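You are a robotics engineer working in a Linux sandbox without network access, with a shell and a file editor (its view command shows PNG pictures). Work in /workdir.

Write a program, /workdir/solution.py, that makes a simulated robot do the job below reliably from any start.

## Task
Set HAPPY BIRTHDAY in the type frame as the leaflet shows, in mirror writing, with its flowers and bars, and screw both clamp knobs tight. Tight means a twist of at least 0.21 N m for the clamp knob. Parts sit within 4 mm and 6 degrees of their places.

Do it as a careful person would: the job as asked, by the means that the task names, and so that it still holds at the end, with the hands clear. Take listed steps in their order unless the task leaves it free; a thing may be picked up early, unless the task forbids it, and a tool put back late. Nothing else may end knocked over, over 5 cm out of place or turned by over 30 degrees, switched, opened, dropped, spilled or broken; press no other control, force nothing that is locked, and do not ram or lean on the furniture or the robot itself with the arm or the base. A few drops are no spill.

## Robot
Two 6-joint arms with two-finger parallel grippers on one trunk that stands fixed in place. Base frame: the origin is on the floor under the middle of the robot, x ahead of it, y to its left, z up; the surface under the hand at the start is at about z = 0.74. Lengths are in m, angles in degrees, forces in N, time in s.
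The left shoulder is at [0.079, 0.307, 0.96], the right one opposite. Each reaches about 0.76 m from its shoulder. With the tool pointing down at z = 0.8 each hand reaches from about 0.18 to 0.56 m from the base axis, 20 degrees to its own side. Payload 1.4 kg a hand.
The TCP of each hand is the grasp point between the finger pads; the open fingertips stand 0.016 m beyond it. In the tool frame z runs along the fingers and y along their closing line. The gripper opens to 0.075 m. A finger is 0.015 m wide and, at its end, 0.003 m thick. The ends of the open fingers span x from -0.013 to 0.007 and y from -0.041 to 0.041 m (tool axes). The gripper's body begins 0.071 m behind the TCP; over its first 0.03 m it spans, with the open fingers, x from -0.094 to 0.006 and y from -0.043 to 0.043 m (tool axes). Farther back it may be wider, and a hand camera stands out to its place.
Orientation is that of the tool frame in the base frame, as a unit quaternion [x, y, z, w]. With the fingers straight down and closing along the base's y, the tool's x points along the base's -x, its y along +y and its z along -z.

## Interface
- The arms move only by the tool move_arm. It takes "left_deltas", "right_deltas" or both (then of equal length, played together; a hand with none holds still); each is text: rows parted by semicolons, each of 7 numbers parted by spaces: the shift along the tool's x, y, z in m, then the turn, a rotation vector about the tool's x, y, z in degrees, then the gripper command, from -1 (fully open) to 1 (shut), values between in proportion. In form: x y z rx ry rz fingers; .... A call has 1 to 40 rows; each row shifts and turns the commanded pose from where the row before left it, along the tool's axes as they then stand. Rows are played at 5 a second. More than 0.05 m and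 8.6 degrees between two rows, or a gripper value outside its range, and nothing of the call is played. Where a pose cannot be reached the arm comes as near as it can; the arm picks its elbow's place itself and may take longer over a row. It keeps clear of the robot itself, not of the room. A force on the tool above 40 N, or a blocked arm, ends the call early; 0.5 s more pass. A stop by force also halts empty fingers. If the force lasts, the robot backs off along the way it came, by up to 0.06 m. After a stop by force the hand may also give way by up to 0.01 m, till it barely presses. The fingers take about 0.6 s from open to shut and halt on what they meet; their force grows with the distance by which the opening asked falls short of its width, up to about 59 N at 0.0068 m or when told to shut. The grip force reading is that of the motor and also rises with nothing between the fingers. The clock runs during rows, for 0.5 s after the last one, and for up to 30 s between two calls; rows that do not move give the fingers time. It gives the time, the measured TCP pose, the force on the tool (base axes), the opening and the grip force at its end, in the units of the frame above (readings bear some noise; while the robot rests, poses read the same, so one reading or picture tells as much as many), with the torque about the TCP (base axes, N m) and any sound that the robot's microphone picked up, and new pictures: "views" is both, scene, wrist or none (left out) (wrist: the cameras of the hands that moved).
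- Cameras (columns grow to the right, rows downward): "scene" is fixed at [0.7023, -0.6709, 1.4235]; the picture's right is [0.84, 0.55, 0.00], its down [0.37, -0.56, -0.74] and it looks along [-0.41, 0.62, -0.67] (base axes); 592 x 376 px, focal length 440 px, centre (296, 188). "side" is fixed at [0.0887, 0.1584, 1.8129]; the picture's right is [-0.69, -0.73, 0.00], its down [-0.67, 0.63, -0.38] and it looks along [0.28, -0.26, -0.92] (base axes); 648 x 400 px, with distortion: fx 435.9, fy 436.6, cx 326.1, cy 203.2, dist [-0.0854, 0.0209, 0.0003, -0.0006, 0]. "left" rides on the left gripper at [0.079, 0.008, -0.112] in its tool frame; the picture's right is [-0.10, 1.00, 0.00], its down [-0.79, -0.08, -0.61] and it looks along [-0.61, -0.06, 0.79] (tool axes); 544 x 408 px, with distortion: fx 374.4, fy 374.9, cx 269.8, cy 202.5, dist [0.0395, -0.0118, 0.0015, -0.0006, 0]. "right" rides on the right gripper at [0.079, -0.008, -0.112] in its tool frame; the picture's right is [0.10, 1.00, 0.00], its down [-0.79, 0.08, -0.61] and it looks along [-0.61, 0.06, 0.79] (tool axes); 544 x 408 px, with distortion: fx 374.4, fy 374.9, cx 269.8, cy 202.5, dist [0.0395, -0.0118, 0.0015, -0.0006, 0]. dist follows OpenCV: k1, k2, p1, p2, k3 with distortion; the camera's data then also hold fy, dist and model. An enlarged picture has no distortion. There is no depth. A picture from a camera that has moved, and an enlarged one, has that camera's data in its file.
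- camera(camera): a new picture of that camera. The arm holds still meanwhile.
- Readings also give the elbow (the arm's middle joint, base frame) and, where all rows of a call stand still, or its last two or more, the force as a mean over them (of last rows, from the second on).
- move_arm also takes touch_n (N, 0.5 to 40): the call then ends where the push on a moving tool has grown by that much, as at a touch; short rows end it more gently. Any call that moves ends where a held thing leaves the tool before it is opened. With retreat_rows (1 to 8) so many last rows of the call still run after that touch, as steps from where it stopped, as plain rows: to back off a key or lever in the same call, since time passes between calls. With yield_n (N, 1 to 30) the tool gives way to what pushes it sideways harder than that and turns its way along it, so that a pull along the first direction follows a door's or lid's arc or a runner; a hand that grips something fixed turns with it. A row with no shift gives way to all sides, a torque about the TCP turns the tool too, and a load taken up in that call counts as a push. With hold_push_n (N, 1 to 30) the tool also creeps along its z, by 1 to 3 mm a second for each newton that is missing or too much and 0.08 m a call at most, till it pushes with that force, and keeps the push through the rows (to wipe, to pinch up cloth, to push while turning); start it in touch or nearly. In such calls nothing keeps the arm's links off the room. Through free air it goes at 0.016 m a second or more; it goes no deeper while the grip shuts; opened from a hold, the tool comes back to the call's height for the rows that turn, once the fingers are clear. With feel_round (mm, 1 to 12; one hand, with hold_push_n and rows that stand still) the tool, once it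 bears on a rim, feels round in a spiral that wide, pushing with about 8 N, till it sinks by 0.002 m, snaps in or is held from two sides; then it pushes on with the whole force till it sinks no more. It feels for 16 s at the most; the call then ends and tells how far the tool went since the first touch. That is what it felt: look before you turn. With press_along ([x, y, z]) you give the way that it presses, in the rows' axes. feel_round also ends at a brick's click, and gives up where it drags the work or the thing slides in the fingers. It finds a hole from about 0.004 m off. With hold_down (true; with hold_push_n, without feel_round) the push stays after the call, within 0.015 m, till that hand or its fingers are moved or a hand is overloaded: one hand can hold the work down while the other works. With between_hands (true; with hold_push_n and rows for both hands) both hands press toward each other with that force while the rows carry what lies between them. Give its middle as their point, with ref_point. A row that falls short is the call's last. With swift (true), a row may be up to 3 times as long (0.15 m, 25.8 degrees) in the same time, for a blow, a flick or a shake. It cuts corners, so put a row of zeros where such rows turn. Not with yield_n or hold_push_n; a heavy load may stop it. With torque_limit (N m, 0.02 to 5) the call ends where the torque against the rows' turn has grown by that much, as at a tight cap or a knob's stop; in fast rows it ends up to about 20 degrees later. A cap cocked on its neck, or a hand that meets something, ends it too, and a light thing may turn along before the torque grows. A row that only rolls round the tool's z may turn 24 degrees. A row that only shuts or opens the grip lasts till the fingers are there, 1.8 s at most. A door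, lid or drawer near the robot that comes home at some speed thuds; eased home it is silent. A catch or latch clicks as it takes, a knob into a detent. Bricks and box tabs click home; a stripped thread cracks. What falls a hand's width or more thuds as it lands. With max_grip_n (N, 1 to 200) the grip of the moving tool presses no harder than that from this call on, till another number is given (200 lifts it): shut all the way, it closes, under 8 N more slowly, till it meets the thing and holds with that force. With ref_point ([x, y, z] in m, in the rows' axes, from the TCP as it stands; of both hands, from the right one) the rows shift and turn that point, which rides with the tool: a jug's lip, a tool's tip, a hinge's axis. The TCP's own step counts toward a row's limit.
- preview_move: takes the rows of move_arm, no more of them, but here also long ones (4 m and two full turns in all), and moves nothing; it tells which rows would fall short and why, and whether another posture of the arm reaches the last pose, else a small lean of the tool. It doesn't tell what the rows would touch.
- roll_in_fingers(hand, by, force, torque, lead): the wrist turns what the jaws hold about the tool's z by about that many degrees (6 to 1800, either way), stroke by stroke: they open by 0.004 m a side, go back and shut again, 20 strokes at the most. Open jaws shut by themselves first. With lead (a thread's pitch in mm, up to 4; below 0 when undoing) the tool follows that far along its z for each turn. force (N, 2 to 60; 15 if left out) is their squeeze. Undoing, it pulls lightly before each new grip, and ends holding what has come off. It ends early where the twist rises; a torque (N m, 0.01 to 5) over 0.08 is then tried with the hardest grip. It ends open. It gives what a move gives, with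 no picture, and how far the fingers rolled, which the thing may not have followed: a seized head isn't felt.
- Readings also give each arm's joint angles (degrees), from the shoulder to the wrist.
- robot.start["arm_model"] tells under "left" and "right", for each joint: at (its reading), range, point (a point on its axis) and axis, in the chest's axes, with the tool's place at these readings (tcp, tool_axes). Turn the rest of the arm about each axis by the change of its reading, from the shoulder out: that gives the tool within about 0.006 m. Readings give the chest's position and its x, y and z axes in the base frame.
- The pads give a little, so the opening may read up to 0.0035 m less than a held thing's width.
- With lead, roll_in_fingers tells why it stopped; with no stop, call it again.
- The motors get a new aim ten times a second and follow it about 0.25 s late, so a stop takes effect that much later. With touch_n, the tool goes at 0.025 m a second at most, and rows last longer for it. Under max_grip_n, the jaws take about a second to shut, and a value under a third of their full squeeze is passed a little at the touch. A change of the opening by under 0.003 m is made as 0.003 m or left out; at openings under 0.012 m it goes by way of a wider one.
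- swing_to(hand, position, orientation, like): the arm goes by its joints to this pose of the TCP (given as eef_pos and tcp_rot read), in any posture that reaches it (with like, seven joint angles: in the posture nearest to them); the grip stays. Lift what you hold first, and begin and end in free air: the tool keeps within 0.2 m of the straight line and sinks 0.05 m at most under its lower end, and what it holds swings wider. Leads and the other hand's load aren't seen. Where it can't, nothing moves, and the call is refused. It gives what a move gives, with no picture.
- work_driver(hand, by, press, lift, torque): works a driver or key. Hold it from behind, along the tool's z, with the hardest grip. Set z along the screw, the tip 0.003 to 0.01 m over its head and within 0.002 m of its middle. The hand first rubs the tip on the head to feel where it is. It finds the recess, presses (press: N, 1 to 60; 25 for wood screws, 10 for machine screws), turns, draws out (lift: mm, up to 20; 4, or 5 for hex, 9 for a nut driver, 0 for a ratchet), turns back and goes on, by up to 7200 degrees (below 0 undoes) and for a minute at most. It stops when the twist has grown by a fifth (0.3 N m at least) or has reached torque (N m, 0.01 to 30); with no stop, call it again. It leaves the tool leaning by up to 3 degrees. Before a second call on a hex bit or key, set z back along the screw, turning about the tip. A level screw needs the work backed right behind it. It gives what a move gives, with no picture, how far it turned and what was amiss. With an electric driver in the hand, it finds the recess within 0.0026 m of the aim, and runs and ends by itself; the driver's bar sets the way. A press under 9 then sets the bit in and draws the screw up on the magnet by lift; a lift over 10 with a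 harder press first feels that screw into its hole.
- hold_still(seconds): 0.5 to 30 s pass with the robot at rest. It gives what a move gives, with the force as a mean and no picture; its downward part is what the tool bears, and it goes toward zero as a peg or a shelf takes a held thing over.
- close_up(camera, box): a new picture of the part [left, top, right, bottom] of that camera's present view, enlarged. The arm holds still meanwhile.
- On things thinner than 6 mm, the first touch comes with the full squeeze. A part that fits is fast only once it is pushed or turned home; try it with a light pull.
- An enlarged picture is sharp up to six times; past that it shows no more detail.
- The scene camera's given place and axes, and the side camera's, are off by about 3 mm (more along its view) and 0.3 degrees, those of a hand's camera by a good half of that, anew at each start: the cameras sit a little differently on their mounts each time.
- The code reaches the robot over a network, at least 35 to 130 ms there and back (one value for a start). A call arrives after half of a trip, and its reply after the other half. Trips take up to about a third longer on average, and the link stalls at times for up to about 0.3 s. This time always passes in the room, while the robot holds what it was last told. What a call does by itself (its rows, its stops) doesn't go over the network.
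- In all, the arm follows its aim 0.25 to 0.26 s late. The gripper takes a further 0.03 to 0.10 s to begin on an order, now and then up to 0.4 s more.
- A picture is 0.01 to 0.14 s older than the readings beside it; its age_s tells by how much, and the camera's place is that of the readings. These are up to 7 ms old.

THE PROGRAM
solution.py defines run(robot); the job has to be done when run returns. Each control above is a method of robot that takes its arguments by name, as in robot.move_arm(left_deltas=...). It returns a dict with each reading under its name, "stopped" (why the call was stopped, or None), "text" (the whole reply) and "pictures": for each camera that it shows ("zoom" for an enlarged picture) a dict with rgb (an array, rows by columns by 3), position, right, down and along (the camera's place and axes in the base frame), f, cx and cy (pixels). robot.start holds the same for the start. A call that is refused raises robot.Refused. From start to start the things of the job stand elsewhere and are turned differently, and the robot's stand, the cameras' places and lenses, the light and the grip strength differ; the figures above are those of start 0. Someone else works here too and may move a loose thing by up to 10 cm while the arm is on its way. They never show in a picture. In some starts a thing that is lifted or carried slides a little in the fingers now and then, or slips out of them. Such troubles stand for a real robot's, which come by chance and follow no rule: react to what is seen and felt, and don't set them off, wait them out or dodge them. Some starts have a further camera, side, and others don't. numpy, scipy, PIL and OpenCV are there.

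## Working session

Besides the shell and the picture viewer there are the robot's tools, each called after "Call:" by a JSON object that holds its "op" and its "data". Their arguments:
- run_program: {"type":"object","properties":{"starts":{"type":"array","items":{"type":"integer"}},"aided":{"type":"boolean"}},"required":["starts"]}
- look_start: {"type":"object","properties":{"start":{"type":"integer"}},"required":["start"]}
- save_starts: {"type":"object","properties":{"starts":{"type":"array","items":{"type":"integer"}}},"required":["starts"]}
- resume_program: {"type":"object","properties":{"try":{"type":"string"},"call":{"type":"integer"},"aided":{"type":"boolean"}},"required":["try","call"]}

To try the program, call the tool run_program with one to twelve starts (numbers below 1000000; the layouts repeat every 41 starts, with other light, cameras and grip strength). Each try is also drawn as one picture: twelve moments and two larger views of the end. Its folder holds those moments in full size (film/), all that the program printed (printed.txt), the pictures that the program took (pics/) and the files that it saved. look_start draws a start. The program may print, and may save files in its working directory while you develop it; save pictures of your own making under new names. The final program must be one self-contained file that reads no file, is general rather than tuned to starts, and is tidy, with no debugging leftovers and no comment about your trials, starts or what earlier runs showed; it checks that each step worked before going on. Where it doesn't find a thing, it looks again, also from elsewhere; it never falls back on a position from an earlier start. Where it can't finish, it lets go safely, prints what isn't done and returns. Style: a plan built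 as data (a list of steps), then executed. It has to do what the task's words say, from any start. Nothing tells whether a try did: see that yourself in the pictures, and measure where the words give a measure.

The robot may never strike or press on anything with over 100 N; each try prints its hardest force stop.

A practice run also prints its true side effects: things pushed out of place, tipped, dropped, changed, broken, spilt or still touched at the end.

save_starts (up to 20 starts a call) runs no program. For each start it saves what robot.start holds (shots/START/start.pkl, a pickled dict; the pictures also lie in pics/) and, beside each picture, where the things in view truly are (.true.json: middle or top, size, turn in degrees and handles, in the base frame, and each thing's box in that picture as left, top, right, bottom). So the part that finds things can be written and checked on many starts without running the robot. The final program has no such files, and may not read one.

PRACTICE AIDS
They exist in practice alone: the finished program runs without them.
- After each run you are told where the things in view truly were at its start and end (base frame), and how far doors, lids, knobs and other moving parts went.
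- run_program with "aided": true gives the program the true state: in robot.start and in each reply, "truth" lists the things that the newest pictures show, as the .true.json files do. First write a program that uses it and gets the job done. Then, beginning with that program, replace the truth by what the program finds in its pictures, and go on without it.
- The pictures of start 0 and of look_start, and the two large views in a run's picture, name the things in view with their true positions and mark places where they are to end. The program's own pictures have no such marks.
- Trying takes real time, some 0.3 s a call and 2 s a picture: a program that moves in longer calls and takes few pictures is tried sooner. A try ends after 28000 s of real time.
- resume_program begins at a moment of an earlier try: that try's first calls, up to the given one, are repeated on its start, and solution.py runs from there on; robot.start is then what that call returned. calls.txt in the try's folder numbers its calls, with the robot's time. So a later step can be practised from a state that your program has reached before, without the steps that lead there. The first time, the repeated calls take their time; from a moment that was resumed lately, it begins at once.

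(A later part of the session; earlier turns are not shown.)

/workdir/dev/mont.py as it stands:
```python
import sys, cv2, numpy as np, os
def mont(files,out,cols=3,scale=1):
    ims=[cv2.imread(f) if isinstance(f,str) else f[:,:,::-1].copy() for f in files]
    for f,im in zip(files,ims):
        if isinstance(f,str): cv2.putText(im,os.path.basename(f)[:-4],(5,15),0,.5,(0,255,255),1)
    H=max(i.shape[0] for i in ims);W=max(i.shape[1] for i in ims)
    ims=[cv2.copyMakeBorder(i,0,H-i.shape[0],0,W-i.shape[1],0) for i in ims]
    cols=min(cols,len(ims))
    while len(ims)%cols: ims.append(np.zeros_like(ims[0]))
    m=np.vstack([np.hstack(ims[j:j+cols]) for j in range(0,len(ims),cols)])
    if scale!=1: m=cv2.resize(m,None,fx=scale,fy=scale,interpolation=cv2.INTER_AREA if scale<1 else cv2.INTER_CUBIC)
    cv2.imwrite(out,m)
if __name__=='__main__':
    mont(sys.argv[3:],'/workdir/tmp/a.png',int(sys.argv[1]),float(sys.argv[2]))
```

```bash
cd /workdir; cat src/f_plan.py src/g_job.py
```

```text
# ---------------------------------------------------------------- choosing a grip and a way in

TIP = np.array([0.001, 0, FINGERTIP])
FINGER_BODY = Solids.around(FINGER[:8], FINGER[4:])
RELAY_COST = 7


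@dataclass
class Grip:
    """The tool's pose in a thing's own axes, and the thing's width between the fingers."""
    T: np.ndarray
    width: float
    cost: float


@dataclass
class Seat:
    """Where a thing goes, in the frame's axes: poses in free air, poses in touch, and how it lies when let go."""
    clear: list
    touch: list
    home: np.ndarray
    release: float
    axis: np.ndarray = None
    shove: float = 0.0


def grips(kind):
    if kind == 'knob':
        faces = [(yaw, 2 * KNOB_RADIUS, [0], KNOB_HEAD + 2 * MM) for yaw in range(0, 180, 15)]
    elif kind == 'clamp':
        faces = [(0, HANDLE[1], [0], CLAMP[2] + 6 * MM), (90, HANDLE[0], [0], CLAMP[2] + 5 * MM)]
    elif kind == 'bar':
        faces = [(0, BAR[1], [0, -20, 20, -40, 40], 7 * MM)]
    else:
        faces = [(0, DEPTH, [0, -2, -4], WOOD - 9.5 * MM), (90, WIDTH[kind], [0], WOOD - 11 * MM)]
    slide = 20 if kind == 'bar' else 3
    return [Grip(downward([x * MM, 0, z], (yaw + back) * DEG, lean * DEG) @ shift(-TIP), width, ((lean - 12) / 25) ** 2 + (x / slide) ** 2 / 2)
            for yaw, width, places, z in faces for x, back, lean in itertools.product(places, (0, 180), range(-10, 45, 10))]


GRIPS = {kind: grips(kind) for kind in STOCK}


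def block_seat(x, y, width, first, last):
    """A block goes in tipped back, so that the far finger clears the bar, and slides up to its right neighbour."""
    home = flat(x - 1.5 * MM, y, -np.pi / 2, BED)
    tipped = turn(-20 * DEG * Y, home[:3, 3] - DEPTH / 2 * X) @ home
    height = 13 if last else 4 if first else 6
    clear, touch = [(0, 4, 30), (0, 4, height)], [(0, -3, height), (0, -2.5, -1)]
    return Seat(*[[shift(np.array(p) * MM) @ tipped for p in points] for points in (clear, touch)], shift(1.5 * MM * X) @ home, 7 * MM, X, 13 * MM)


def bar_seat(x, gap, shove):
    """A bar goes in right end first, slides up to the side rail and is levelled."""
    home = flat(x - gap, 0, np.pi / 2, BED)
    corner = home[:3, 3] - [BAR[1] / 2, INSIDE[1] - 1 * MM, 0]
    clear, touch = [(0, 5, 24, 5), (0, 5, 3, 5)], [(0, -4, 3, 5), (0, -3.5, -0.5, 0.5)]
    return Seat(*[[shift(np.array(p[:3]) * MM) @ turn(p[3] * DEG * X, corner) @ turn(-15 * DEG * Y, corner) @ home for p in points]
                  for points in (clear, touch)], shift(gap * bool(shove) * X) @ home, 3.5 * MM, X, shove)


def clamp_seat(x):
    """The clamp bar is slid up to the type above the studs' posts, then goes down like a spacing bar."""
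    home = flat(x, 0, np.pi / 2, BED)
    corner = home[:3, 3] - [0, INSIDE[1] - 1 * MM, 0]
    back = (STUDS[0, 0] + 2.3 * MM - x + CLAMP[1] / 2) / 2 / MM
    clear = [(back, 5, 32, 0), (back, 5, 16.5, 0)]
    touch = [(2.5, 5, 16.5, 0), (2, 5, 4, 4), (2, -4, 4, 4), (2, -3.5, -1, 0)]
    return Seat(*[[shift(np.array(p[:3]) * MM) @ turn(p[3] * DEG * X, corner) @ home for p in points] for points in (clear, touch)],
                home, 3 * MM)


def knob_seat(stud):
    home = flat(*stud, 0, POST_TOP)
    top = STUD_TOP - POST_TOP
    return Seat([shift((top + z * MM) * Z) @ home for z in (10, 3)], [shift((top - 5 * MM) * Z) @ home], home, 5 * MM)


def table_seat(home):
    return Seat([shift(10 * MM * Z) @ home], [shift(-1.5 * MM * Z) @ home], home, 6 * MM)


class Planner:
    def __init__(self, world):
        self.world = world

    def crowding(self, tools, openings, thing):
        """A cost for the hand's nearness to anything but this thing at these poses."""
        world, gap = self.world, 1.0
        centre = tools[-1][:3, 3]
        room = world.solids([thing], centre, 0.2)
        corners = np.vstack([apply(t.T, t.shape.corners) for t in world.things if t is not thing])
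        corners = corners[np.linalg.norm(corners - centre, axis=1) < 0.08]
        for T, opening in itertools.product(tools, openings):
            points = apply(T, hand_points(opening))
            body = points[:len(HAND_POINTS)]
            local = apply(inv(T), corners)
            local[:, 1] = abs(local[:, 1]) - opening / 2
            gap = min(gap, room.gap(points).min(), points[:, 2].min() - TABLE, body[:, 2].min() - TABLE - 0.012,
                      room.gap(body).min() - 0.008, FINGER_BODY.gap(local).min(initial=1))
        return np.inf if gap < -2 * MM else (max(0, 3.5 * MM - gap) / (1.5 * MM)) ** 2

    def taking(self, T, grip, thing):
        """The cost of the hand's way down to a thing at T, and how wide it opens for that."""
        tools = [shift(z * Z) @ T @ grip.T for z in (0.02, 0.01, 0)]
        options = [(self.crowding(tools, [grip.width + spare], thing) + cost, grip.width + spare) for spare, cost in ((0.018, 0), (0.011, 2))]
        return min(options)

    def putting(self, seat, grip, thing):
        frame = self.world.frame.T
        last = seat.touch[-1]
        rest = pose(last[:3, :3], last[:3, 3] + (seat.home[:3, 3] - last[:3, 3]) * [0, 1, 0] + MM * Z)
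        return max(self.crowding([frame @ T @ grip.T for T in seat.clear], [grip.width], thing),
                   self.crowding([frame @ rest @ grip.T], [grip.width, grip.width + 2 * seat.release], thing))

    def reach(self, hand, poses, options):
        """Strain of the arm for each of the thing's poses (first axes) and grips (last axis), there and above."""
        tools = poses[..., None, :, :] @ np.array([grip.T for grip in options])
        return np.maximum(self.world.strain(hand, tools), self.world.strain(hand, shift(0.035 * Z) @ tools))

    def final_grips(self, hand, thing, seat):
        """The cost of each grip for bringing the thing into its seat with this hand."""
        options, frame = GRIPS[thing.kind], self.world.frame.T
        costs = 2 * self.reach(hand, frame @ np.array(seat.clear + seat.touch), options).max(0)
        for k, grip in enumerate(options):
            if seat.axis is not None and abs((seat.home @ grip.T)[:3, 1] @ seat.axis) < 0.9:
                costs[k] = np.inf
            if np.isfinite(costs[k]):
                costs[k] += grip.cost + self.putting(seat, grip, thing)
        return costs

    def free_spots(self, thing):
        """Poses on the table, among the other things, with room around them."""
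        world = self.world
        area = ConvexHull([t.T[:2, 3] for t in world.things] + world.found_at).equations
        spots = grid(np.arange(0.2, 0.7, 0.025), np.arange(-0.5, 0.55, 0.025), [TABLE])
        spots = spots[(spots[:, :2] @ area[:, :2].T + area[:, 2]).max(1) < -0.005]
        room = world.solids([thing])
        spots = spots[room.gap(spots + 4 * MM * Z) > 0.036]
        poses = np.array([flat(x, y, yaw) for (x, y, _), yaw in itertools.product(spots, np.arange(0, 360, 30) * DEG)])
        if thing.shape.radius > 0.05:
            poses = poses[[room.gap(apply(T, np.linspace([-0.085, 0, 0.004], [0.085, 0, 0.004], 9))).min() > 0.024 for T in poses]]
        return poses

    def plan(self, things, seat):
        """The best next move for one of these things: (thing, its pose, hand, grip, opening, seat or a resting place)."""
        final = {hand: self.final_grips(hand, things[0], seat) for hand in SIDE}
        options, moves = GRIPS[things[0].kind], []
        starts = [(thing, thing.T @ turn(yaw * Z)) for thing in things for yaw in (0, np.pi)[:1 + (thing.kind in TWO_WAYS)]]
        for (thing, T), hand in itertools.product(starts, SIDE):
            costs = self.reach(hand, T, options) + final[hand]
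            moves += [(cost, thing, T, hand, grip, seat) for cost, grip in zip(costs, options) if np.isfinite(cost)]
        best = self.cheapest(moves)
        if best is None or best[0] > RELAY_COST + min(costs.min() for costs in final.values()):
            moves, spots = [], self.free_spots(things[0])
            reach = {hand: self.reach(hand, spots, options) for hand in SIDE}
            onward = np.min([(reach[hand] + final[hand]).min(1) for hand in SIDE], 0)
            for (thing, T), hand in itertools.product(starts, SIDE):
                costs = (onward + 4 * np.linalg.norm(spots[:, :3, 3] - T[:3, 3], axis=1))[:, None] + reach[hand] + self.reach(hand, T, options)
                moves += [(RELAY_COST + costs[i, k] + grip.cost, thing, T, hand, grip, table_seat(inv(self.world.frame.T) @ spots[i]))
                          for k, (i, grip) in enumerate(zip(costs.argmin(0), options)) if np.isfinite(costs[i, k])]
            best = min(filter(None, [best, self.cheapest(moves)]), key=lambda move: move[0], default=None)
        return best

    def pushing(self, start, end, pushed):
        """The hand and pose with which shut fingertips best go from one point to another."""
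        way, options = unit(end - start), []
        turns = np.array([turn(-tilt * np.cross(Z, way)) @ downward(np.zeros(3), np.arctan2(way[1], way[0]) + yaw, lean) @ shift(-TIP)
                          for tilt, yaw, lean in grid([10, 20, 30], [-90, 0, 90, 180], range(-10, 45, 10)) * DEG])
        for hand in SIDE:
            costs = np.max([self.world.strain(hand, shift(p) @ turns) for p in (start, end, start + 0.035 * Z)], 0)
            options += [(cost + 3 * (1 + T[2, 2]), hand, T) for cost, T in zip(costs, turns) if np.isfinite(cost)]
        options = [(cost + self.crowding([shift(start + z * Z) @ T for z in (0.015, 0)], [0], None), hand, T)
                   for cost, hand, T in sorted(options, key=lambda option: option[0])[:40]]
        return min(options, key=lambda option: option[0], default=(np.inf, None, None))

    def cheapest(self, moves):
        best = None
        for cost, thing, T, hand, grip, seat in sorted(moves, key=lambda move: move[0]):
            if best is not None and cost > best[0]:
                break
            extra, opening = self.taking(T, grip, thing)
            if np.isfinite(extra) and (best is None or cost + extra < best[0]):
                best = (cost + extra, thing, T, hand, grip, opening, seat)
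        return best


# ---------------------------------------------------------------- the job

class Typesetter:
    def __init__(self, robot):
        self.robot, self.world = robot, World()
        self.arms = {hand: Arm(robot, self.world, hand) for hand in SIDE}
        self.planner, self.dice = Planner(self.world), np.random.default_rng(0)

    def take_turn(self, hand):
        """The arm of this hand, with the other one out of its way."""
        for other in self.arms.values():
            if other.hand != hand:
                other.park()
        return self.arms[hand]

    # Looking.

    def look(self, arm):
        """Take a picture with the arm's camera and learn from it; return the things that it showed."""
        view = arm.view = View(self.robot.camera(camera=arm.hand)['pictures'][arm.hand], arm.hand)
        self.world.aim(view)
        tool = arm.tool
        margin = grid([-.0015, .0015], [-.0015, .002], [-.0015, .0015])
        view.cover(apply(tool, prism(rectangle(0.096, 0.14, (-0.042, 0)), -0.09, -0.056)))
        bare = view.free.copy()
        for s in (-1, 1):
            view.cover(apply(tool, ((FINGER[:, None] + margin).reshape(-1, 3) + Y * arm.width / 2) * [1, s, 1]))
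        if arm.held:
            view.balance(self.world.grey[arm.hand])
            self.check_grasp(arm, view)
            for hull in arm.held.shape.hulls:
                view.cover(apply(tool @ arm.grasp, (hull[:, None] + margin).reshape(-1, 3)))
        self.world.prepare(view)
        return self.world.observe(view)

    def check_grasp(self, arm, view):
        """See how the held thing lies between the fingers."""
        tool, thing = arm.tool, arm.held
        T = tool @ arm.grasp
        axes = carry(T[:3, 3] - apply(tool, TIP)) @ np.kron(np.eye(2), tool[:3, :3])
        doubt = axes @ np.diag((np.array([2.5, 1.2, 2.5, 0.8, 4, 0.8]) * spread(1, 1)) ** 2) @ axes.T
        fit = fit_edges(view, thing.shape, T, doubt, 5 * MM, Solids([]))
        self.log('  grasp', fit and ((offset(arm.grasp, inv(tool) @ fit.T) / spread(1, 1)).round(1), round(fit.share, 2), fit.count))
        if fit is not None and fit.share > 0.45 and fit.count >= 15:
            arm.grasp = inv(tool) @ fit.T

    def scan(self, points, weights, heights, hands=SIDE):
        """Look from wherever shows the most weight of these points; return which of them it showed."""
        world, best = self.world, (0, None, None)
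        for hand in hands:
            arm, n = self.arms[hand], 1500
            targets = points[self.dice.choice(len(points), n, p=weights / weights.sum())]
            yaws, leans, tilts = self.dice.uniform([-180, -25, -25], [180, 35, 25], (n, 3)).T * DEG
            poses = np.array([downward(np.zeros(3), yaw, lean) @ turn(tilt * X) for yaw, lean, tilt in zip(yaws, leans, tilts)])
            sight = poses[:, :3, :3] @ [-0.45, 0, 0.893]
            eyes = targets + sight * (self.dice.uniform(*heights, n) / sight[:, 2])[:, None]
            poses[:, :3, 3] = eyes - poses[:, :3, :3] @ HAND_CAMERA[hand][:3, 3]
            costs = world.strain(hand, poses) + abs(world.angles_for(hand, poses) - world.angles(hand)).max(1)
            costs += 3 * (arm.parked and not all(other.parked for other in self.arms.values()))
            bulk, blind = arm.bulk()[::3], arm.blind_view()
            for k in np.flatnonzero(np.isfinite(costs))[:150]:
                body = apply(poses[k], bulk)
                if body[:, 2].min() > CRUISE + 0.005 and world.easel.gap(body).min() > 0.035 and (body[:, 1] * SIDE[hand]).min() > -0.25:
                    blind.T = poses[k] @ HAND_CAMERA[hand]
                    gain = weights @ (self.shown(blind, points) * np.minimum(blind.detail(points), 1 / heights[0] / 3)) / (1 + costs[k] / 12)
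                    best = max(best, (gain, hand, poses[k]), key=lambda option: option[0])
        if not best[0]:
            raise Trouble('there is no place left to look from')
        arm = self.take_turn(best[1])
        arm.opening = arm.opening if arm.held else 0.0
        arm.travel(best[2])
        self.look(arm)
        return self.shown(arm.view, points)

    def shown(self, view, points):
        corners = points[:, None] + grid([-0.018, 0.018], [-0.018, 0.018], [0])
        return view.shows(corners).all(1) & (view.detail(points) > 0.7) & ~self.world.easel.hide(points, view.eye, 0.01)

    def search(self, kinds, near=None):
        """Scan the table, beginning round the point near, till no thing of these kinds is lacking."""
        world = self.world
        points = grid(world.frame.T[0, 3] + np.arange(-0.21, 0.26, 0.025), np.arange(-0.52, 0.6, 0.025), [TABLE + 0.015])
        points = points[world.easel.gap(points) > 0.01]
        weights = np.exp(-((points[:, 1] - world.frame.T[1, 3]) / 0.5) ** 4)
        if near is not None:
            weights = 0.05 * weights + np.exp(-((points - near)[:, :2] ** 2).sum(1) / 0.11 ** 2)
        for _ in range(30):
            if not set(kinds) & set(world.lacking()):
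                return
            for thing in world.things:
                if not thing.sure and thing.kind in kinds:
                    weights[np.linalg.norm(points - thing.middle, axis=1) < 0.03] += 2 * weights.mean()
            weights[self.scan(points, weights, (0.24, 0.34))] *= 0.15
            self.log('scan', world.lacking())

    def find_frame(self):
        """Find the frame and the leaflet behind it, from well above the table."""
        for arm in self.arms.values():
            arm.swing(ik(arm.hand, arm.home()))
        for x, y, yaw, hand in itertools.product((0.38, 0.3), (0.17, 0.06), (60, 30), SIDE):
            arm = self.take_turn(hand)
            arm.opening = 0.0
            arm.travel(downward([x, y * SIDE[hand], 0.93], -yaw * DEG * SIDE[hand], -5 * DEG))
            self.look(arm)
            if self.world.frame is not None:
                break
        else:
            raise Trouble('the type frame was not found')
        frame, found = self.world.frame.T, []
        for hand, lean in ((arm.hand, 35), *itertools.product(SIDE, (45, 25))):
            arm = self.take_turn(hand)
            arm.travel(downward([frame[0, 3] - 0.06, frame[1, 3] + 0.06 * SIDE[hand], 0.98], -15 * DEG * SIDE[hand], lean * DEG))
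            self.look(arm)
            found.append(find_leaflet(arm.view, frame))
            if found[-1][0] > 0.55:
                break
        self.world.easel = EASEL.at(max(found, key=lambda entry: entry[0])[1])
        self.log('easel', [(m, T[:2, 3], heading(T)) for m, T in found])

    def survey(self):
        self.find_frame()
        self.search(STOCK)
        self.world.found_at = [thing.T[:2, 3] for thing in self.world.things]

    # Handling.

    def pick(self, arm, thing, grip, opening):
        """Close in on the thing, grip it and lift it."""
        arm.opening = opening
        arm.travel(arm.above(thing.T @ grip.T))
        if thing not in self.look(arm):
            raise Trouble(f'the {thing.kind} is not where it was')
        arm.glide(thing.T @ grip.T)
        self.look(arm)
        self.log('  pick miss', (offset(thing.T @ grip.T, arm.tool) / spread(1, 1)).round(1))
        arm.settle(thing.T @ grip.T, np.array([1.5, 1.5, 1.2, 2, 2, 2]) * spread(1, 1), TIP)
        self.log('  pick set ', (offset(thing.T @ grip.T, arm.tool) / spread(1, 1)).round(1))
        grasp = inv(arm.tool) @ thing.T
        arm.fingers(0)
        self.log('  width', arm.width, grip.width, arm.reply[arm.hand + '_grip_force'])
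        if not -4.5 * MM < arm.width - grip.width < 2 * MM:
            raise Trouble(f'the fingers did not close on the {thing.kind}')
        self.world.remove(thing)
        arm.take(thing, shift((apply(grasp, grip.T[:3, 3]) * [1, 0, 1])) @ inv(grip.T))
        arm.rise()
        self.look(arm)

    def put(self, arm, seat):
        """Bring the held thing into its seat and let go."""
        world, thing = self.world, arm.held

        def tool_at(T):
            return world.frame.T @ T @ inv(arm.grasp)

        arm.travel(arm.above(tool_at(seat.clear[0])))
        self.look(arm)
        for T in seat.clear:
            arm.glide(tool_at(T), pace=6 * MM)
            self.look(arm)
            self.log('  put miss', (offset(world.frame.T @ T, arm.tool @ arm.grasp) / spread(1, 1)).round(1))
            arm.settle(tool_at(T), np.array([1, 1.5, 1.5, 1, 2, 1.5]) * spread(1, 1), arm.grasp[:3, 3])
            self.log('  put set ', (offset(world.frame.T @ T, arm.tool @ arm.grasp) / spread(1, 1)).round(1))
        arm.glide(*map(tool_at, seat.touch), pace=4 * MM, touching=True)
        self.look(arm)
        self.log('  put down', (offset(world.frame.T @ seat.touch[-1], arm.tool @ arm.grasp) / spread(1, 1)).round(1))
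        if thing.kind == 'knob' and seat.home[2, 3] > 0.01:
            self.log('forces', arm.reply[arm.hand + '_contact_force'], arm.reply[arm.hand + '_ft_torque'], arm.tool[:3, 2])
            for k in range(3):
                reply = self.robot.roll_in_fingers(hand=arm.hand, by=900, force=20, torque=0.28, lead=1.0)
                arm.lose_command(reply)
                self.log(reply['text'][:700], (offset(world.frame.T @ seat.touch[-1], arm.tool @ arm.grasp) / spread(1, 1)).round(1))
                self.look(arm)
                if reply['stopped']:
                    break
        arm.fingers(arm.held_width + 2 * MM + 2 * seat.release)
        arm.release()
        if seat.shove:
            arm.glide(shift(seat.shove * world.frame.T[:3, 0] + 1.5 * MM * (Y + Z)) @ arm.tool, pace=5 * MM, touching=True, rest=1)
            arm.glide(shift(-4 * MM * world.frame.T[:3, 0]) @ arm.tool, rest=0, touching=True)
        thing.T = world.frame.T @ seat.home
        world.add(thing, np.r_[2.5 * MM, 2.5 * MM, LYING_FLAT[2:5], min(5 * DEG, 2 * MM / thing.shape.radius)])
        arm.rise()
        seen = thing in self.look(arm)
        self.log('  lies', seen, (offset(world.frame.T @ seat.home, thing.T) / spread(1, 1)).round(1))

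    def push(self, start, end, pushed):
        """Push with shut fingertips from one point of the frame to another."""
        world = self.world
        cost, hand, T = self.planner.pushing(apply(world.frame.T, start), apply(world.frame.T, end), pushed)
        self.log('push', cost, hand)
        if not np.isfinite(cost):
            raise Trouble('there is no room to push')

        def tool_at(point):
            return shift(apply(world.frame.T, point)) @ T

        arm = self.take_turn(hand)
        arm.rise()
        arm.opening = 0.0
        arm.travel(arm.above(tool_at(start)))
        self.look(arm)
        arm.glide(tool_at(start))
        arm.settle(tool_at(start), spread(2, 3), TIP)
        arm.glide(tool_at(end), pace=5 * MM, touching=True)
        self.log('  pushed', (offset(tool_at(end), arm.tool) / spread(1, 1)).round(1))
        arm.glide(tool_at((start + end) / 2), touching=True, rest=0)
        for thing in pushed:
            world.loosen(thing, 3, 3 * MM / thing.shape.radius / DEG / 2)
        arm.rise()
        self.look(arm)

    def bring(self, kind, seat):
        """Bring a loose thing of this kind into the seat, by way of the table if one grip won't do."""
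        for _ in range(4):
            self.search([kind])
            move = self.planner.plan(self.world.loose(kind), seat)
            if move is None:
                raise Trouble(f'no way to take the {kind}')
            cost, thing, thing.T, hand, grip, opening, goal = move
            self.log('move', kind, hand, 'cost %.1f' % cost, 'direct' if goal is seat else 'relay', thing.T[:2, 3], grip.T[:3, 3] / MM, grip.T[:3, 2], opening)
            arm = self.take_turn(hand)
            self.pick(arm, thing, grip, opening)
            self.put(arm, goal)
            if goal is seat:
                thing.placed = True
                return thing
```

```bash
cd /workdir; cat dev/rec.py dev/x3.py dev/x5.py dev/again.py dev/build.sh; cat runs/014_start0/out.txt; tail -40 runs/014_start0/calls.txt | cut -c1-200
```

```text
import pickle as _pickle, time as _time, traceback as _tb, os as _os
np.set_printoptions(precision=3,suppress=True,linewidth=200)
def _thin(r):
    return {**r,'pictures':{k:{**p,'rgb':None} for k,p in r.get('pictures',{}).items()}}
class _Rec:
    def __init__(s,robot):
        s._r=robot;s.start=robot.start;s.Refused=robot.Refused;s.n=0;s.clock=0
        s._f=None if hasattr(robot,'replaying') else open('log.pkl','wb')
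        if s._f: _pickle.dump(_thin(robot.start),s._f)
    def __getattr__(s,name):
        fn=getattr(s._r,name)
        def call(**kw):
            try: r=fn(**kw)
            except s.Refused as e:
                if s._f: _pickle.dump((name,kw,{'refused':str(e)}),s._f)
                s.n+=1;_log(s,'REFUSED',name,str(e)[:200]);raise
            if s._f: _pickle.dump((name,kw,_thin(r)),s._f);s._f.flush()
            s.n+=1;s.clock=r.get('clock',s.clock)
            if r.get('stopped'): _log(s,'STOPPED',name,r['stopped'])
            return r
        return call
_out=None
def _log(robot,*a):
    global _out
    if _out is None: _out=open('out.txt','w')
    print('%4d %5.0f'%(getattr(robot,'n',0),getattr(robot,'clock',0)),*a,file=_out,flush=True)
Typesetter.log=lambda self,*a:_log(self.robot,*a)
def _overlay(view,items,k=2):
    im=cv2.resize(view.rgb,None,fx=k,fy=k,interpolation=cv2.INTER_CUBIC)
    edge=cv2.morphologyEx(cv2.resize(view.free,None,fx=k,fy=k),cv2.MORPH_GRADIENT,np.ones((2,2)))>0
    im[edge]=(90,90,255)
    free,view.free=view.free,np.ones_like(view.free)
    for shape,T,col in items:
        e=seen_edges(view,shape,T,Solids([]))
        if len(e[0]):
            for p in view.pixels(apply(T,e[0])): cv2.circle(im,tuple(int(x) for x in ((p+.5)*k-.5)*16),16,col,-1,cv2.LINE_AA,4)
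    view.free=free
    return im
_look=Typesetter.look
def _look2(self,arm,*a,**k):
    seen=_look(self,arm,*a,**k);view=arm.view
    items=[(t.shape,t.T,(0,255,0) if t in seen else (255,0,0)) for t in self.world.things if view.detail(t.middle)>.4 and abs(view.pixels(t.middle[None])[0]-view.centre).max()<(700 if t.shape.radius>.05 else 330)]
    if arm.held: items.append((arm.held.shape,arm.tool@arm.grasp,(0,255,255)))
    cv2.imwrite('o%04d.jpg'%self.robot.n,_overlay(view,items)[...,::-1],[cv2.IMWRITE_JPEG_QUALITY,85])
    return seen
Typesetter.look=_look2

def run(robot):
    t0=_time.time()
    job=Typesetter(_Rec(robot))
    try:
        job.survey()
        w=job.world
        x=INSIDE[0]
        for row in ('*HAPPY*','BIRTHDAY'):
            if row[0]=='*': job.bring('bar',bar_seat(x-BAR[1]/2,2*MM,9*MM))
            else:
                b=job.bring('bar',bar_seat(x-BAR[1]/2,5*MM,0))
                job.push(np.array([x-BAR[1]-17*MM,0,BED+7*MM]),np.array([x-BAR[1]+4*MM,0,BED+7*MM]),[b])
            x-=BAR[1];y=-INSIDE[1]
            for k,c in enumerate(row):
                job.bring(c,block_seat(x-DEPTH/2,y+WIDTH[c]/2,WIDTH[c],k==0,k==len(row)-1));y+=WIDTH[c]
            x-=DEPTH
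        job.bring('clamp',clamp_seat(x-CLAMP[1]/2))
        for stud in STUDS: job.bring('knob',knob_seat(stud))
        for a in job.arms.values(): a.park()
    except Exception: job.log(_tb.format_exc())
    print('%.0f s'%(_time.time()-t0))

def run(robot):
    t0=_time.time()
    job=Typesetter(_Rec(robot))
    try:
        job.find_frame();job.search(['clamp','knob']);w=job.world;w.found_at=[np.array(p) for p in ((.2,-.4),(.2,.4),(.5,.4),(.5,-.4))]
        job.bring('clamp',clamp_seat(-33.2*MM))
        job.log([a.friction.T/DEG for a in job.arms.values()])
        GRIPS['knob']=[g for g in GRIPS['knob'] if g.T[2,2]<-.999]
        for stud in STUDS: job.bring('knob',knob_seat(stud))
        for a in job.arms.values(): a.park()
    except Exception: job.log(_tb.format_exc())
    print('%.0f s'%(_time.time()-t0))
"""replay a logged run with the present solution.py (or the run's own with -o); output goes to tmp/again"""
import sys,os,pickle,shutil,cv2,glob
class End(BaseException): pass
class Fake:
    replaying=True
    class Refused(Exception): pass
    def __init__(s,d,upto=1e9):
        s.files=sorted(glob.glob(d+'/pics/*.png'),key=lambda f:int(os.path.basename(f).split('_')[0]))
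        s.f=open(d+'/log.pkl','rb');s.start=s.fat(pickle.load(s.f));s.k=0;s.upto=upto
    def fat(s,r):
        for name,p in r.get('pictures',{}).items():
            f=next(f for f in s.files if f.endswith('_'+name+'.png'));s.files.remove(f)
            if p['rgb'] is None: p['rgb']=cv2.imread(f)[...,::-1].copy()
        return r
    def __getattr__(s,name):
        def call(**kw):
            if s.k>=s.upto: raise End('upto')
            try: n,k,r=pickle.load(s.f)
            except EOFError: raise End('end of log')
            s.k+=1
            if n!=name or set(k)!=set(kw): raise End('call %d differs: %s %s'%(s.k,n,name))
            if 'refused' in r: raise s.Refused(r['refused'])
            return s.fat(r)
        return call
def again(d,upto=1e9,own=True,patch=None,pics=True):
    d=os.path.abspath(d);src=d+'/solution.py' if own else '/workdir/solution.py'
    shutil.rmtree('/workdir/tmp/again',ignore_errors=True);os.makedirs('/workdir/tmp/again');shutil.copy(src,'/workdir/tmp/sol_again.py')
    sys.path.insert(0,'/workdir/tmp');sys.modules.pop('sol_again',None);import importlib;importlib.invalidate_caches();import sol_again as S
    os.chdir('/workdir/tmp/again');jobs=[]
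    init=S.Typesetter.__init__
    def ini(self,robot): init(self,robot);jobs.append(self)
    S.Typesetter.__init__=ini
    if not pics: S.Typesetter.look=S._look
    if patch: patch(S)
    try: S.run(Fake(d,upto))
    except End as e: print('replay:',e)
    os.chdir('/workdir')
    return S,jobs[0]
if __name__=='__main__': again(sys.argv[1],own='-n' not in sys.argv)
#!/bin/sh
cd /workdir; cat src/*.py "$@" > solution.py; python3 -m pyflakes solution.py 2>/dev/null; python3 -c "import ast;ast.parse(open('solution.py').read())"
   8    13 easel [(np.float64(0.6974209653243311), array([ 0.579, -0.009]), np.float64(0.20725784867432662))]
  10    20 scan ['bar', 'clamp', 'knob', '*', 'H', 'A', 'P', 'Y', 'B', 'I', 'T', 'D', 'E', 'N']
  12    25 scan ['bar', 'clamp', 'knob', '*', 'H', 'A', 'P', 'Y', 'B', 'I', 'T', 'D', 'N']
  15    37 scan ['bar', 'knob', '*', 'H', 'A', 'P', 'Y', 'B', 'I', 'T']
  17    42 scan ['bar', 'knob', '*', 'H', 'A', 'P', 'Y', 'B', 'I', 'T']
  19    48 scan ['bar', 'knob', '*', 'A', 'P', 'Y', 'B', 'I', 'T']
  22    56 scan ['bar', 'knob', '*', 'A', 'P', 'Y', 'I', 'T']
  24    60 scan ['bar', '*', 'A', 'P', 'Y', 'T']
  24    60 move clamp right cost 0.0 direct [ 0.383 -0.394] [-1.794  0.    34.931] [ 0.174  0.    -0.985] 0.03
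  29    70   pick miss [-0.6  0.5 -1.5  0.2  0.4  0. ]
  30    72   pick set  [-0.1  0.2 -0.7  0.1  0.2  0.2]
  31    73   width 0.0114 0.012 59.1
  33    75   grasp (array([-0.6,  0.3,  2.1,  0.1, -0.9, -0.4]), np.float64(0.85), np.int64(33))
  35    80   grasp (array([ 0.1, -0.2, -0.4,  0.1,  0.5,  0.5]), np.float64(0.85), np.int64(33))
  37    82   grasp (array([-0. , -0.1, -0.1,  0.1, -0. ,  0.1]), np.float64(0.84), np.int64(32))
  37    82   put miss [ 1.3 -1.2 -0.7  0.1 -0.1  0. ]
  38    84   put set  [ 0.4 -0.7 -0.7  0.1 -0.1 -0.2]
  40    86   grasp (array([ 0.3, -0.1, -0.1,  0.1, -0.1,  0. ]), np.float64(0.89), np.int64(34))
  40    86   put miss [ 0.7 -0.9  0.1  0.1  0.  -0.3]
  40    86   put set  [ 0.7 -0.9  0.1  0.1  0.  -0.3]
  42    91   grasp (array([ 0.6, -0. , -0.1, -0. ,  0.6,  0.2]), np.float64(0.85), np.int64(33))
  42    91   put down [-0.2  1.4  8.4 -0.5 -0.4 -0.5]
  45    94   lies True [ 1.3  2.   0.1 -0.  -0.  -0.4]
  45    94 [array([[ 0.37 ,  0.353,  0.444,  0.645,  0.581,  0.74 ],
       [ 0.   ,  0.098,  0.063,  0.155,  0.168,  0.13 ],
       [ 0.   , -0.015, -0.017, -0.061, -0.088, -0.001],
       [-0.013,  0.007, -0.025, -0.026, -0.026,  0.005],
       [ 0.   , -0.7  , -0.7  , -5.   , -5.   , -5.   ]]), array([[ 0.265,  0.377,  0.486,  0.605,  0.635,  0.714],
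       [ 0.   ,  0.098,  0.07 ,  0.121,  0.153,  0.131],
       [ 0.   , -0.029, -0.001,  0.016, -0.077, -0.003],
       [ 0.018, -0.012,  0.002, -0.008,  0.02 ,  0.031],
       [ 0.   , -0.602, -0.802, -4.928, -5.273, -4.998]])]
  45    94 move knob left cost 0.7 direct [ 0.252 -0.076] [ 0.707  0.707 30.   ] [ 0.  0. -1.] 0.043
  50   108   pick miss [-0.4 -0.5 -0.9  0.1  0.3 -3.3]
  53   112   pick set  [ 0.4  0.4 -0.4  0.5  1.  -0.3]
  54   113   width 0.0244 0.025 59.0
  56   115   grasp (array([ 0.6, -0.5, -0.7,  0.1, -1.2,  0. ]), np.float64(0.7), np.int64(21))
  58   118   grasp (array([-0.2, -0. , -0.1,  0. , -0.5,  0. ]), np.float64(0.72), np.int64(21))
  60   120   grasp (array([ 0. ,  0.1, -0.1,  0. , -0.1,  0. ]), np.float64(0.72), np.int64(21))
  60   120   put miss [-1.   0.7 -0.1  0.1 -0.4 -0. ]
  60   120   put set  [-1.   0.7 -0.1  0.1 -0.4 -0. ]
  62   122   grasp (array([-0.1,  0. ,  0.1,  0. , -0.1,  0. ]), np.float64(0.75), np.int64(21))
  62   122   put miss [-0.2 -0.6 -0.5  0.1 -0.1  0. ]
  62   122   put set  [-0.2 -0.6 -0.5  0.1 -0.1  0. ]
  64   124   grasp (array([-0., -0.,  0.,  0., -0.,  0.]), np.float64(0.79), np.int64(22))
  64   124   put down [-0.6 -0.   3.5 -0.2 -0.   0.2]
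  64   124 forces [-0.7, 0.7, 3.8] [0.07, -0.05, 0.04] [-0.027 -0.023 -0.999]
  65   148 STOPPED roll_in_fingers the grip shut on nothing
  65   148 clock: 148.0
left_eef_pos: [0.3153, -0.0516, 0.8018]
left_tcp_rot: [0.943, 0.328, -0.049, 0.017]
left_contact_force: [-1.0, 1.9, 0.3]
left_mean force: [-0.46, 1.1, 0.43]
left_ft_torque: [-0.01, 0.05, -0.01]
left_grip_width: 0.0
left_grip_force: 0.1
left_joint angles: [57.5, 44.5, 0.0, 83.2, 51.7, 84.1, -84.0]
left_elbow: [0.1699, 0.1271, 1.148]
right_eef_pos: [0.2052, -0.4533, 0.9829]
right_tcp_rot: [0.37, 0.929, -0.005, 0.007]
right_contact_force: [1.7, 0.2, 0.6]
right_mean force: [1.02, -1.03, 0.14]
right_ft_torque: [0.0, -0.02, 0.01]
right_grip_width: 0.0194
right_grip_force: 0.1
right_joint angles: [-45.9, -4.5, 0.0, 108.2, 75.5, 90.2, -2.5]
right_elbow: [0.059, -0.2991, 1.2232]
chest po [  9.4  -1.4   0.6   6.4   4.7 170. ]
  66   148   grasp (array([-1.5, -0.5,  0. , -0.1, -4. , -0. ]), np.float64(0.18), np.int64(6))
  71   152   lies False [-0. -0. -0.  0.  0.  0.]
  71   152 move knob left cost 1.1 direct [0.483 0.047] [-0.707 -0.707 30.   ] [ 0.  0. -1.] 0.043
  75   158   pick miss [ 1.4  1.3  0.6  0.1 -0.   2.6]
  76   160   pick set  [ 0.4 -0.7 -0.  -0.2  0.7  0.2]
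  77   161   width 0.0244 0.025 58.9
  79   164   grasp (array([ 1.2, -0.1, -1.1, -0.1, -0. ,  0. ]), np.float64(0.72), np.int64(21))
  81   167   grasp (array([ 0.1,  0.1, -0.4, -0.1, -0.3,  0. ]), np.float64(0.72), np.int64(21))
  83   169   grasp (array([ 0.1,  0.1, -0.2, -0. ,  0.1,  0. ]), np.float64(0.69), np.int64(20))
  83   169   put miss [ 0.4  1.8 -0.8  0.1  0.1  0.3]
  85   172   put set  [-0.1  1.3 -0.8  0.2 -0.   0.1]
  87   174   grasp (array([ 0.1, -0. , -0.2, -0. ,  0.1,  0. ]), np.float64(0.69), np.int64(20))
  87   174   put miss [-0.4 -1.2 -0.4 -0.1  0.2  0. ]
  87   174   put set  [-0.4 -1.2 -0.4 -0.1  0.2  0. ]
  89   176   grasp (array([-0. , -0. , -0.1, -0. ,  0. ,  0. ]), np.float64(0.71), np.int64(20))
  89   176   put down [-0.7 -1.2  7.  -0.2  0.2 -0. ]
  89   176 forces [-1.9, -1.4, 6.5] [-0.02, 0.04, 0.0] [-0.003 -0.001 -1.   ]
  90   235 STOPPED roll_in_fingers the grip shut on nothing
  90   235 clock: 235.2
left_eef_pos: [0.3132, 0.0396, 0.8077]
left_tcp_rot: [-0.259, 0.966, 0.0, -0.014]
left_contact_force: [0.5, -0.4, 0.2]
left_mean force: [-0.37, 0.02, 0.65]
left_ft_torque: [0.0, 0.02, 0.02]
left_grip_width: 0.0
left_grip_force: 0.1
left_joint angles: [38.7, 33.6, 0.0, 102.1, 45.2, 88.7, 68.8]
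left_elbow: [0.1892, 0.196, 1.1799]
right_eef_pos: [0.2038, -0.4528, 0.983]
right_tcp_rot: [0.372, 0.928, -0.005, 0.005]
right_contact_force: [0.4, 0.2, -0.9]
right_mean force: [0.49, -0.29, -0.1]
right_ft_torque: [0.0, -0.03, 0.05]
right_grip_width: 0.0194
right_grip_force: 0.0
right_joint angles: [-46.0, -4.8, 0.0, 108.3, 75.6, 90.3, -2.3]
right_elbow: [0.059, -0.2991, 1.2232]
chest posit [ -0.2 -10.1   8.5   0.5  -1.8 161.3]
  91   235   grasp (array([ 3.2, -3. ,  0.5,  0.1, -1.5, -0. ]), np.float64(0.4), np.int64(14))
  95   238   lies False [ 0. -0. -0. -0. -0.  0.]
57 117.6 s move_arm
58 117.7 s camera
59 119.8 s move_arm
60 119.9 s camera
61 122.0 s move_arm
62 122.1 s camera
63 124.3 s move_arm
64 124.4 s camera
65 148.0 s roll_in_fingers
66 148.1 s camera
67 149.4 s move_arm
68 150.8 s move_arm
69 151.6 s swing_to
70 152.5 s move_arm
71 152.6 s camera
72 155.9 s move_arm
73 156.0 s camera
74 158.5 s move_arm
75 158.6 s camera
76 160.3 s move_arm
77 161.3 s move_arm
78 163.5 s move_arm
79 163.6 s camera
80 166.8 s move_arm
81 166.8 s camera
82 169.0 s move_arm
83 169.1 s camera
84 170.6 s move_arm
85 171.9 s move_arm
86 173.7 s move_arm
87 173.8 s camera
88 175.9 s move_arm
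89 176.0 s camera
90 235.2 s roll_in_fingers
91 235.3 s camera
92 236.7 s move_arm
93 237.5 s swing_to
94 238.5 s move_arm
95 238.5 s camera
96 243.4 s move_arm
```

View /workdir/runs/014_start0/film.png

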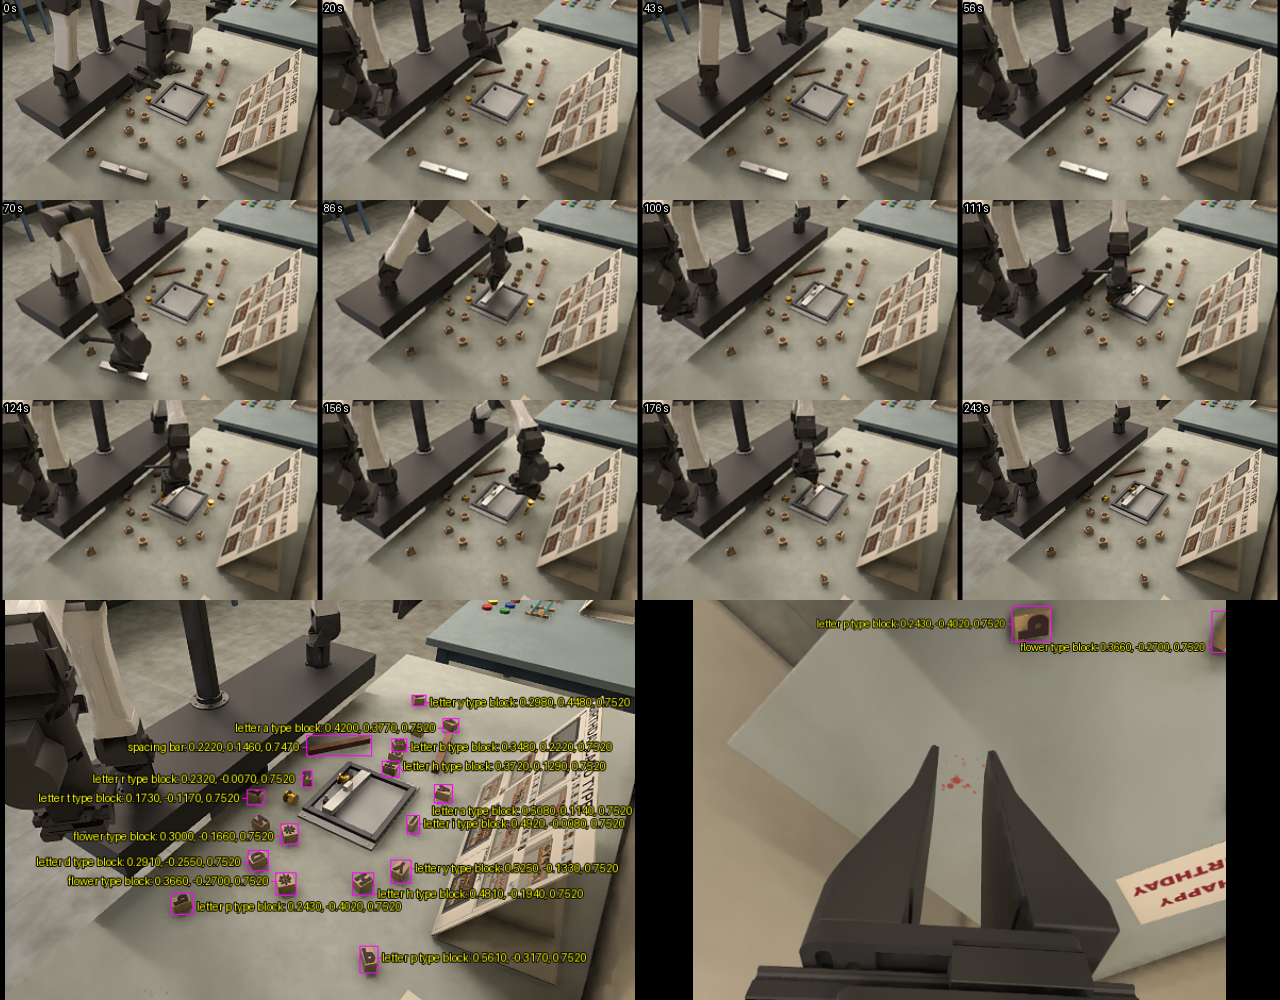

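```bash
cd /workdir; python3 dev/mont.py 3 0.5 runs/014_start0/o00{42,45,62,64,66,71,87,89,91}.jpg; cat runs/014_start0/printed.txt | head -50
```

```text
205 s
```

View /workdir/tmp/a.png

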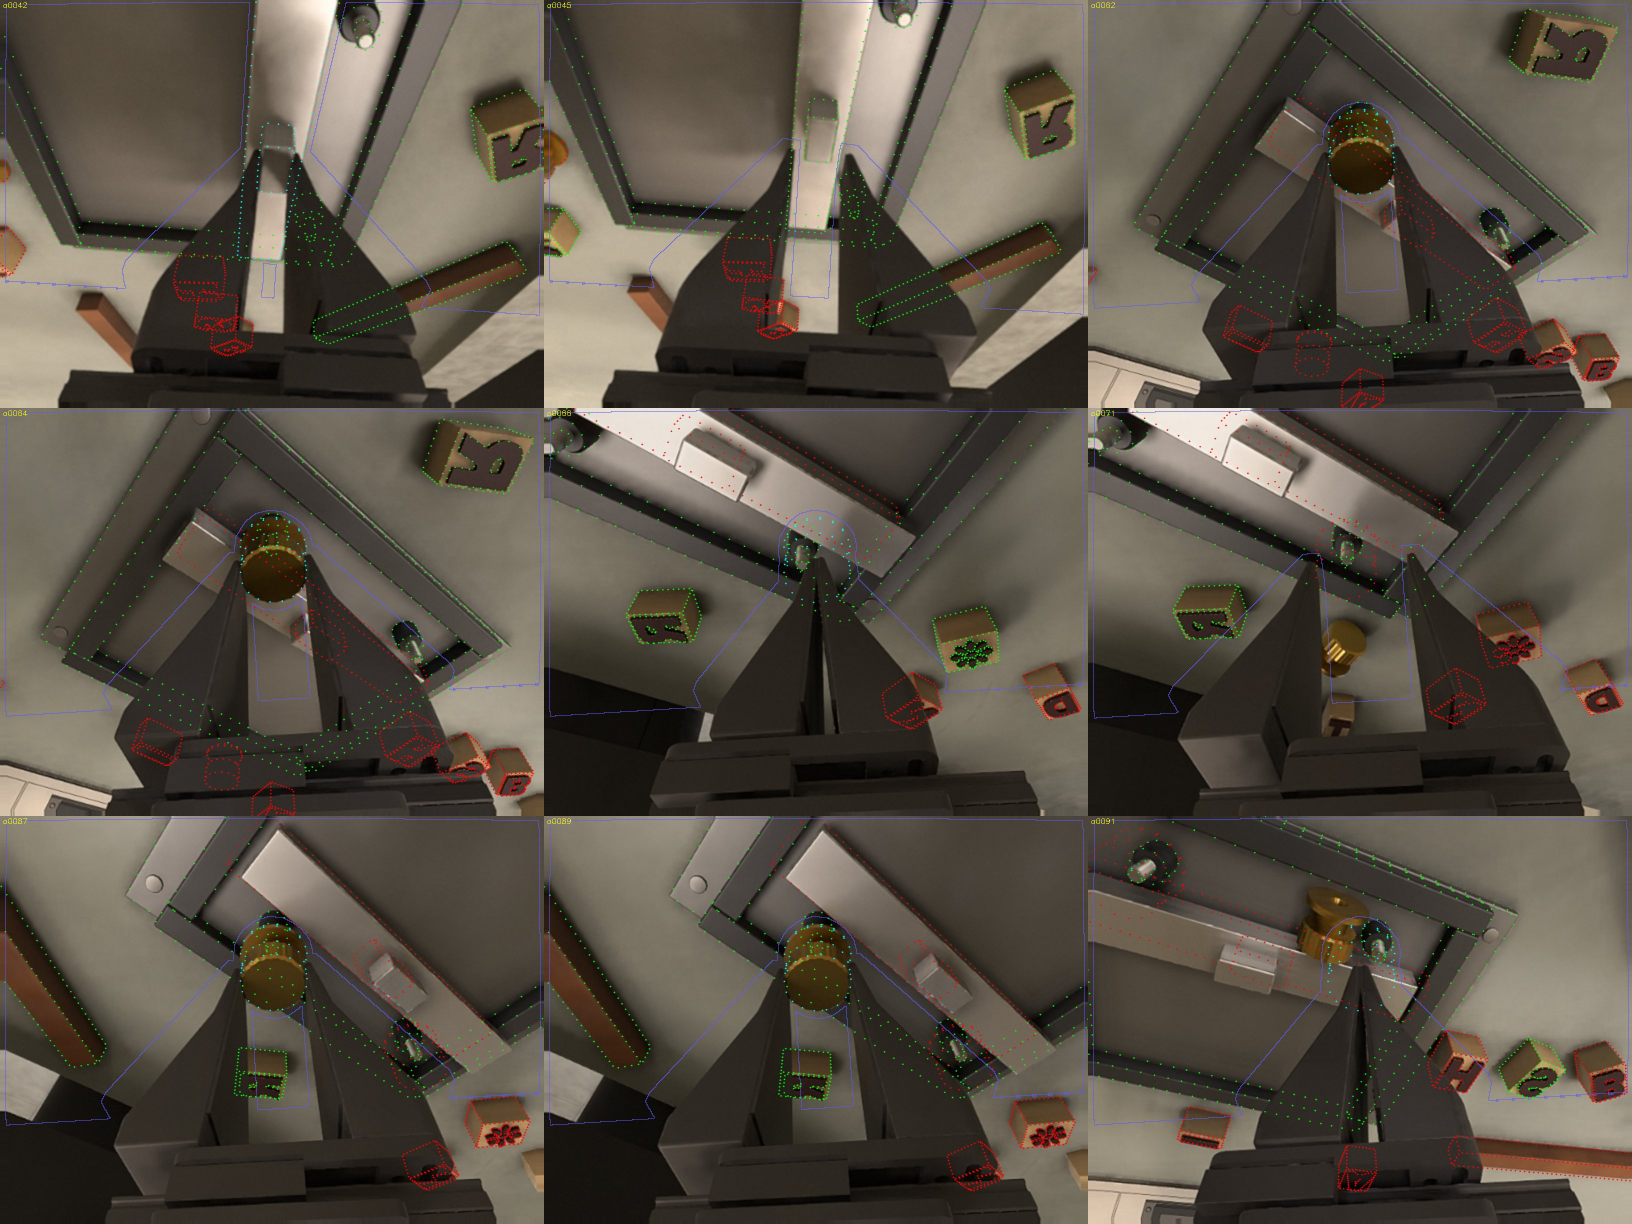

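```bash
cd /workdir; ls tmp | head -100; ls runs; ls runs/001_start0/pics | head -40
```

```text
a.png
again
b.png
ba_in.pkl
ba_state.pkl
built.py
clamp.png
d1.py
dist.png
f1.py
gl.pkl
k0.py
k1.py
knob.png
knob2.png
lf.py
m0.png
m1.png
rows.pkl
s1.py
sol_again.py
t1.py
t2.py
t3.py
t4.py
t5.py
t6.py
t7.py
t8.py
t9.py
truth.py
v00.png
v01.png
v02.png
v03.png
v04.png
v05.png
v06.png
v07.png
v08.png
v09.png
v1.py
v10.png
v11.png
v12.png
v13.png
v14.png
v17.png
v2.png
v2.py
views0.pkl
002_start1
003_start0
004_start0
005_start0
006_start0
007_start0
007_start1
008_start0
009_start0
010_start10
010_start17
010_start2
010_start4
011_start0
012_start0
013_start0
014_start0ls: cannot access 'runs/001_start0/pics': No such file or directory
```

```bash
cd /workdir; python3 dev/mont.py 2 0.8 runs/014_start0/o00{27,29,40,42}.jpg
```

```text
(no output)
```

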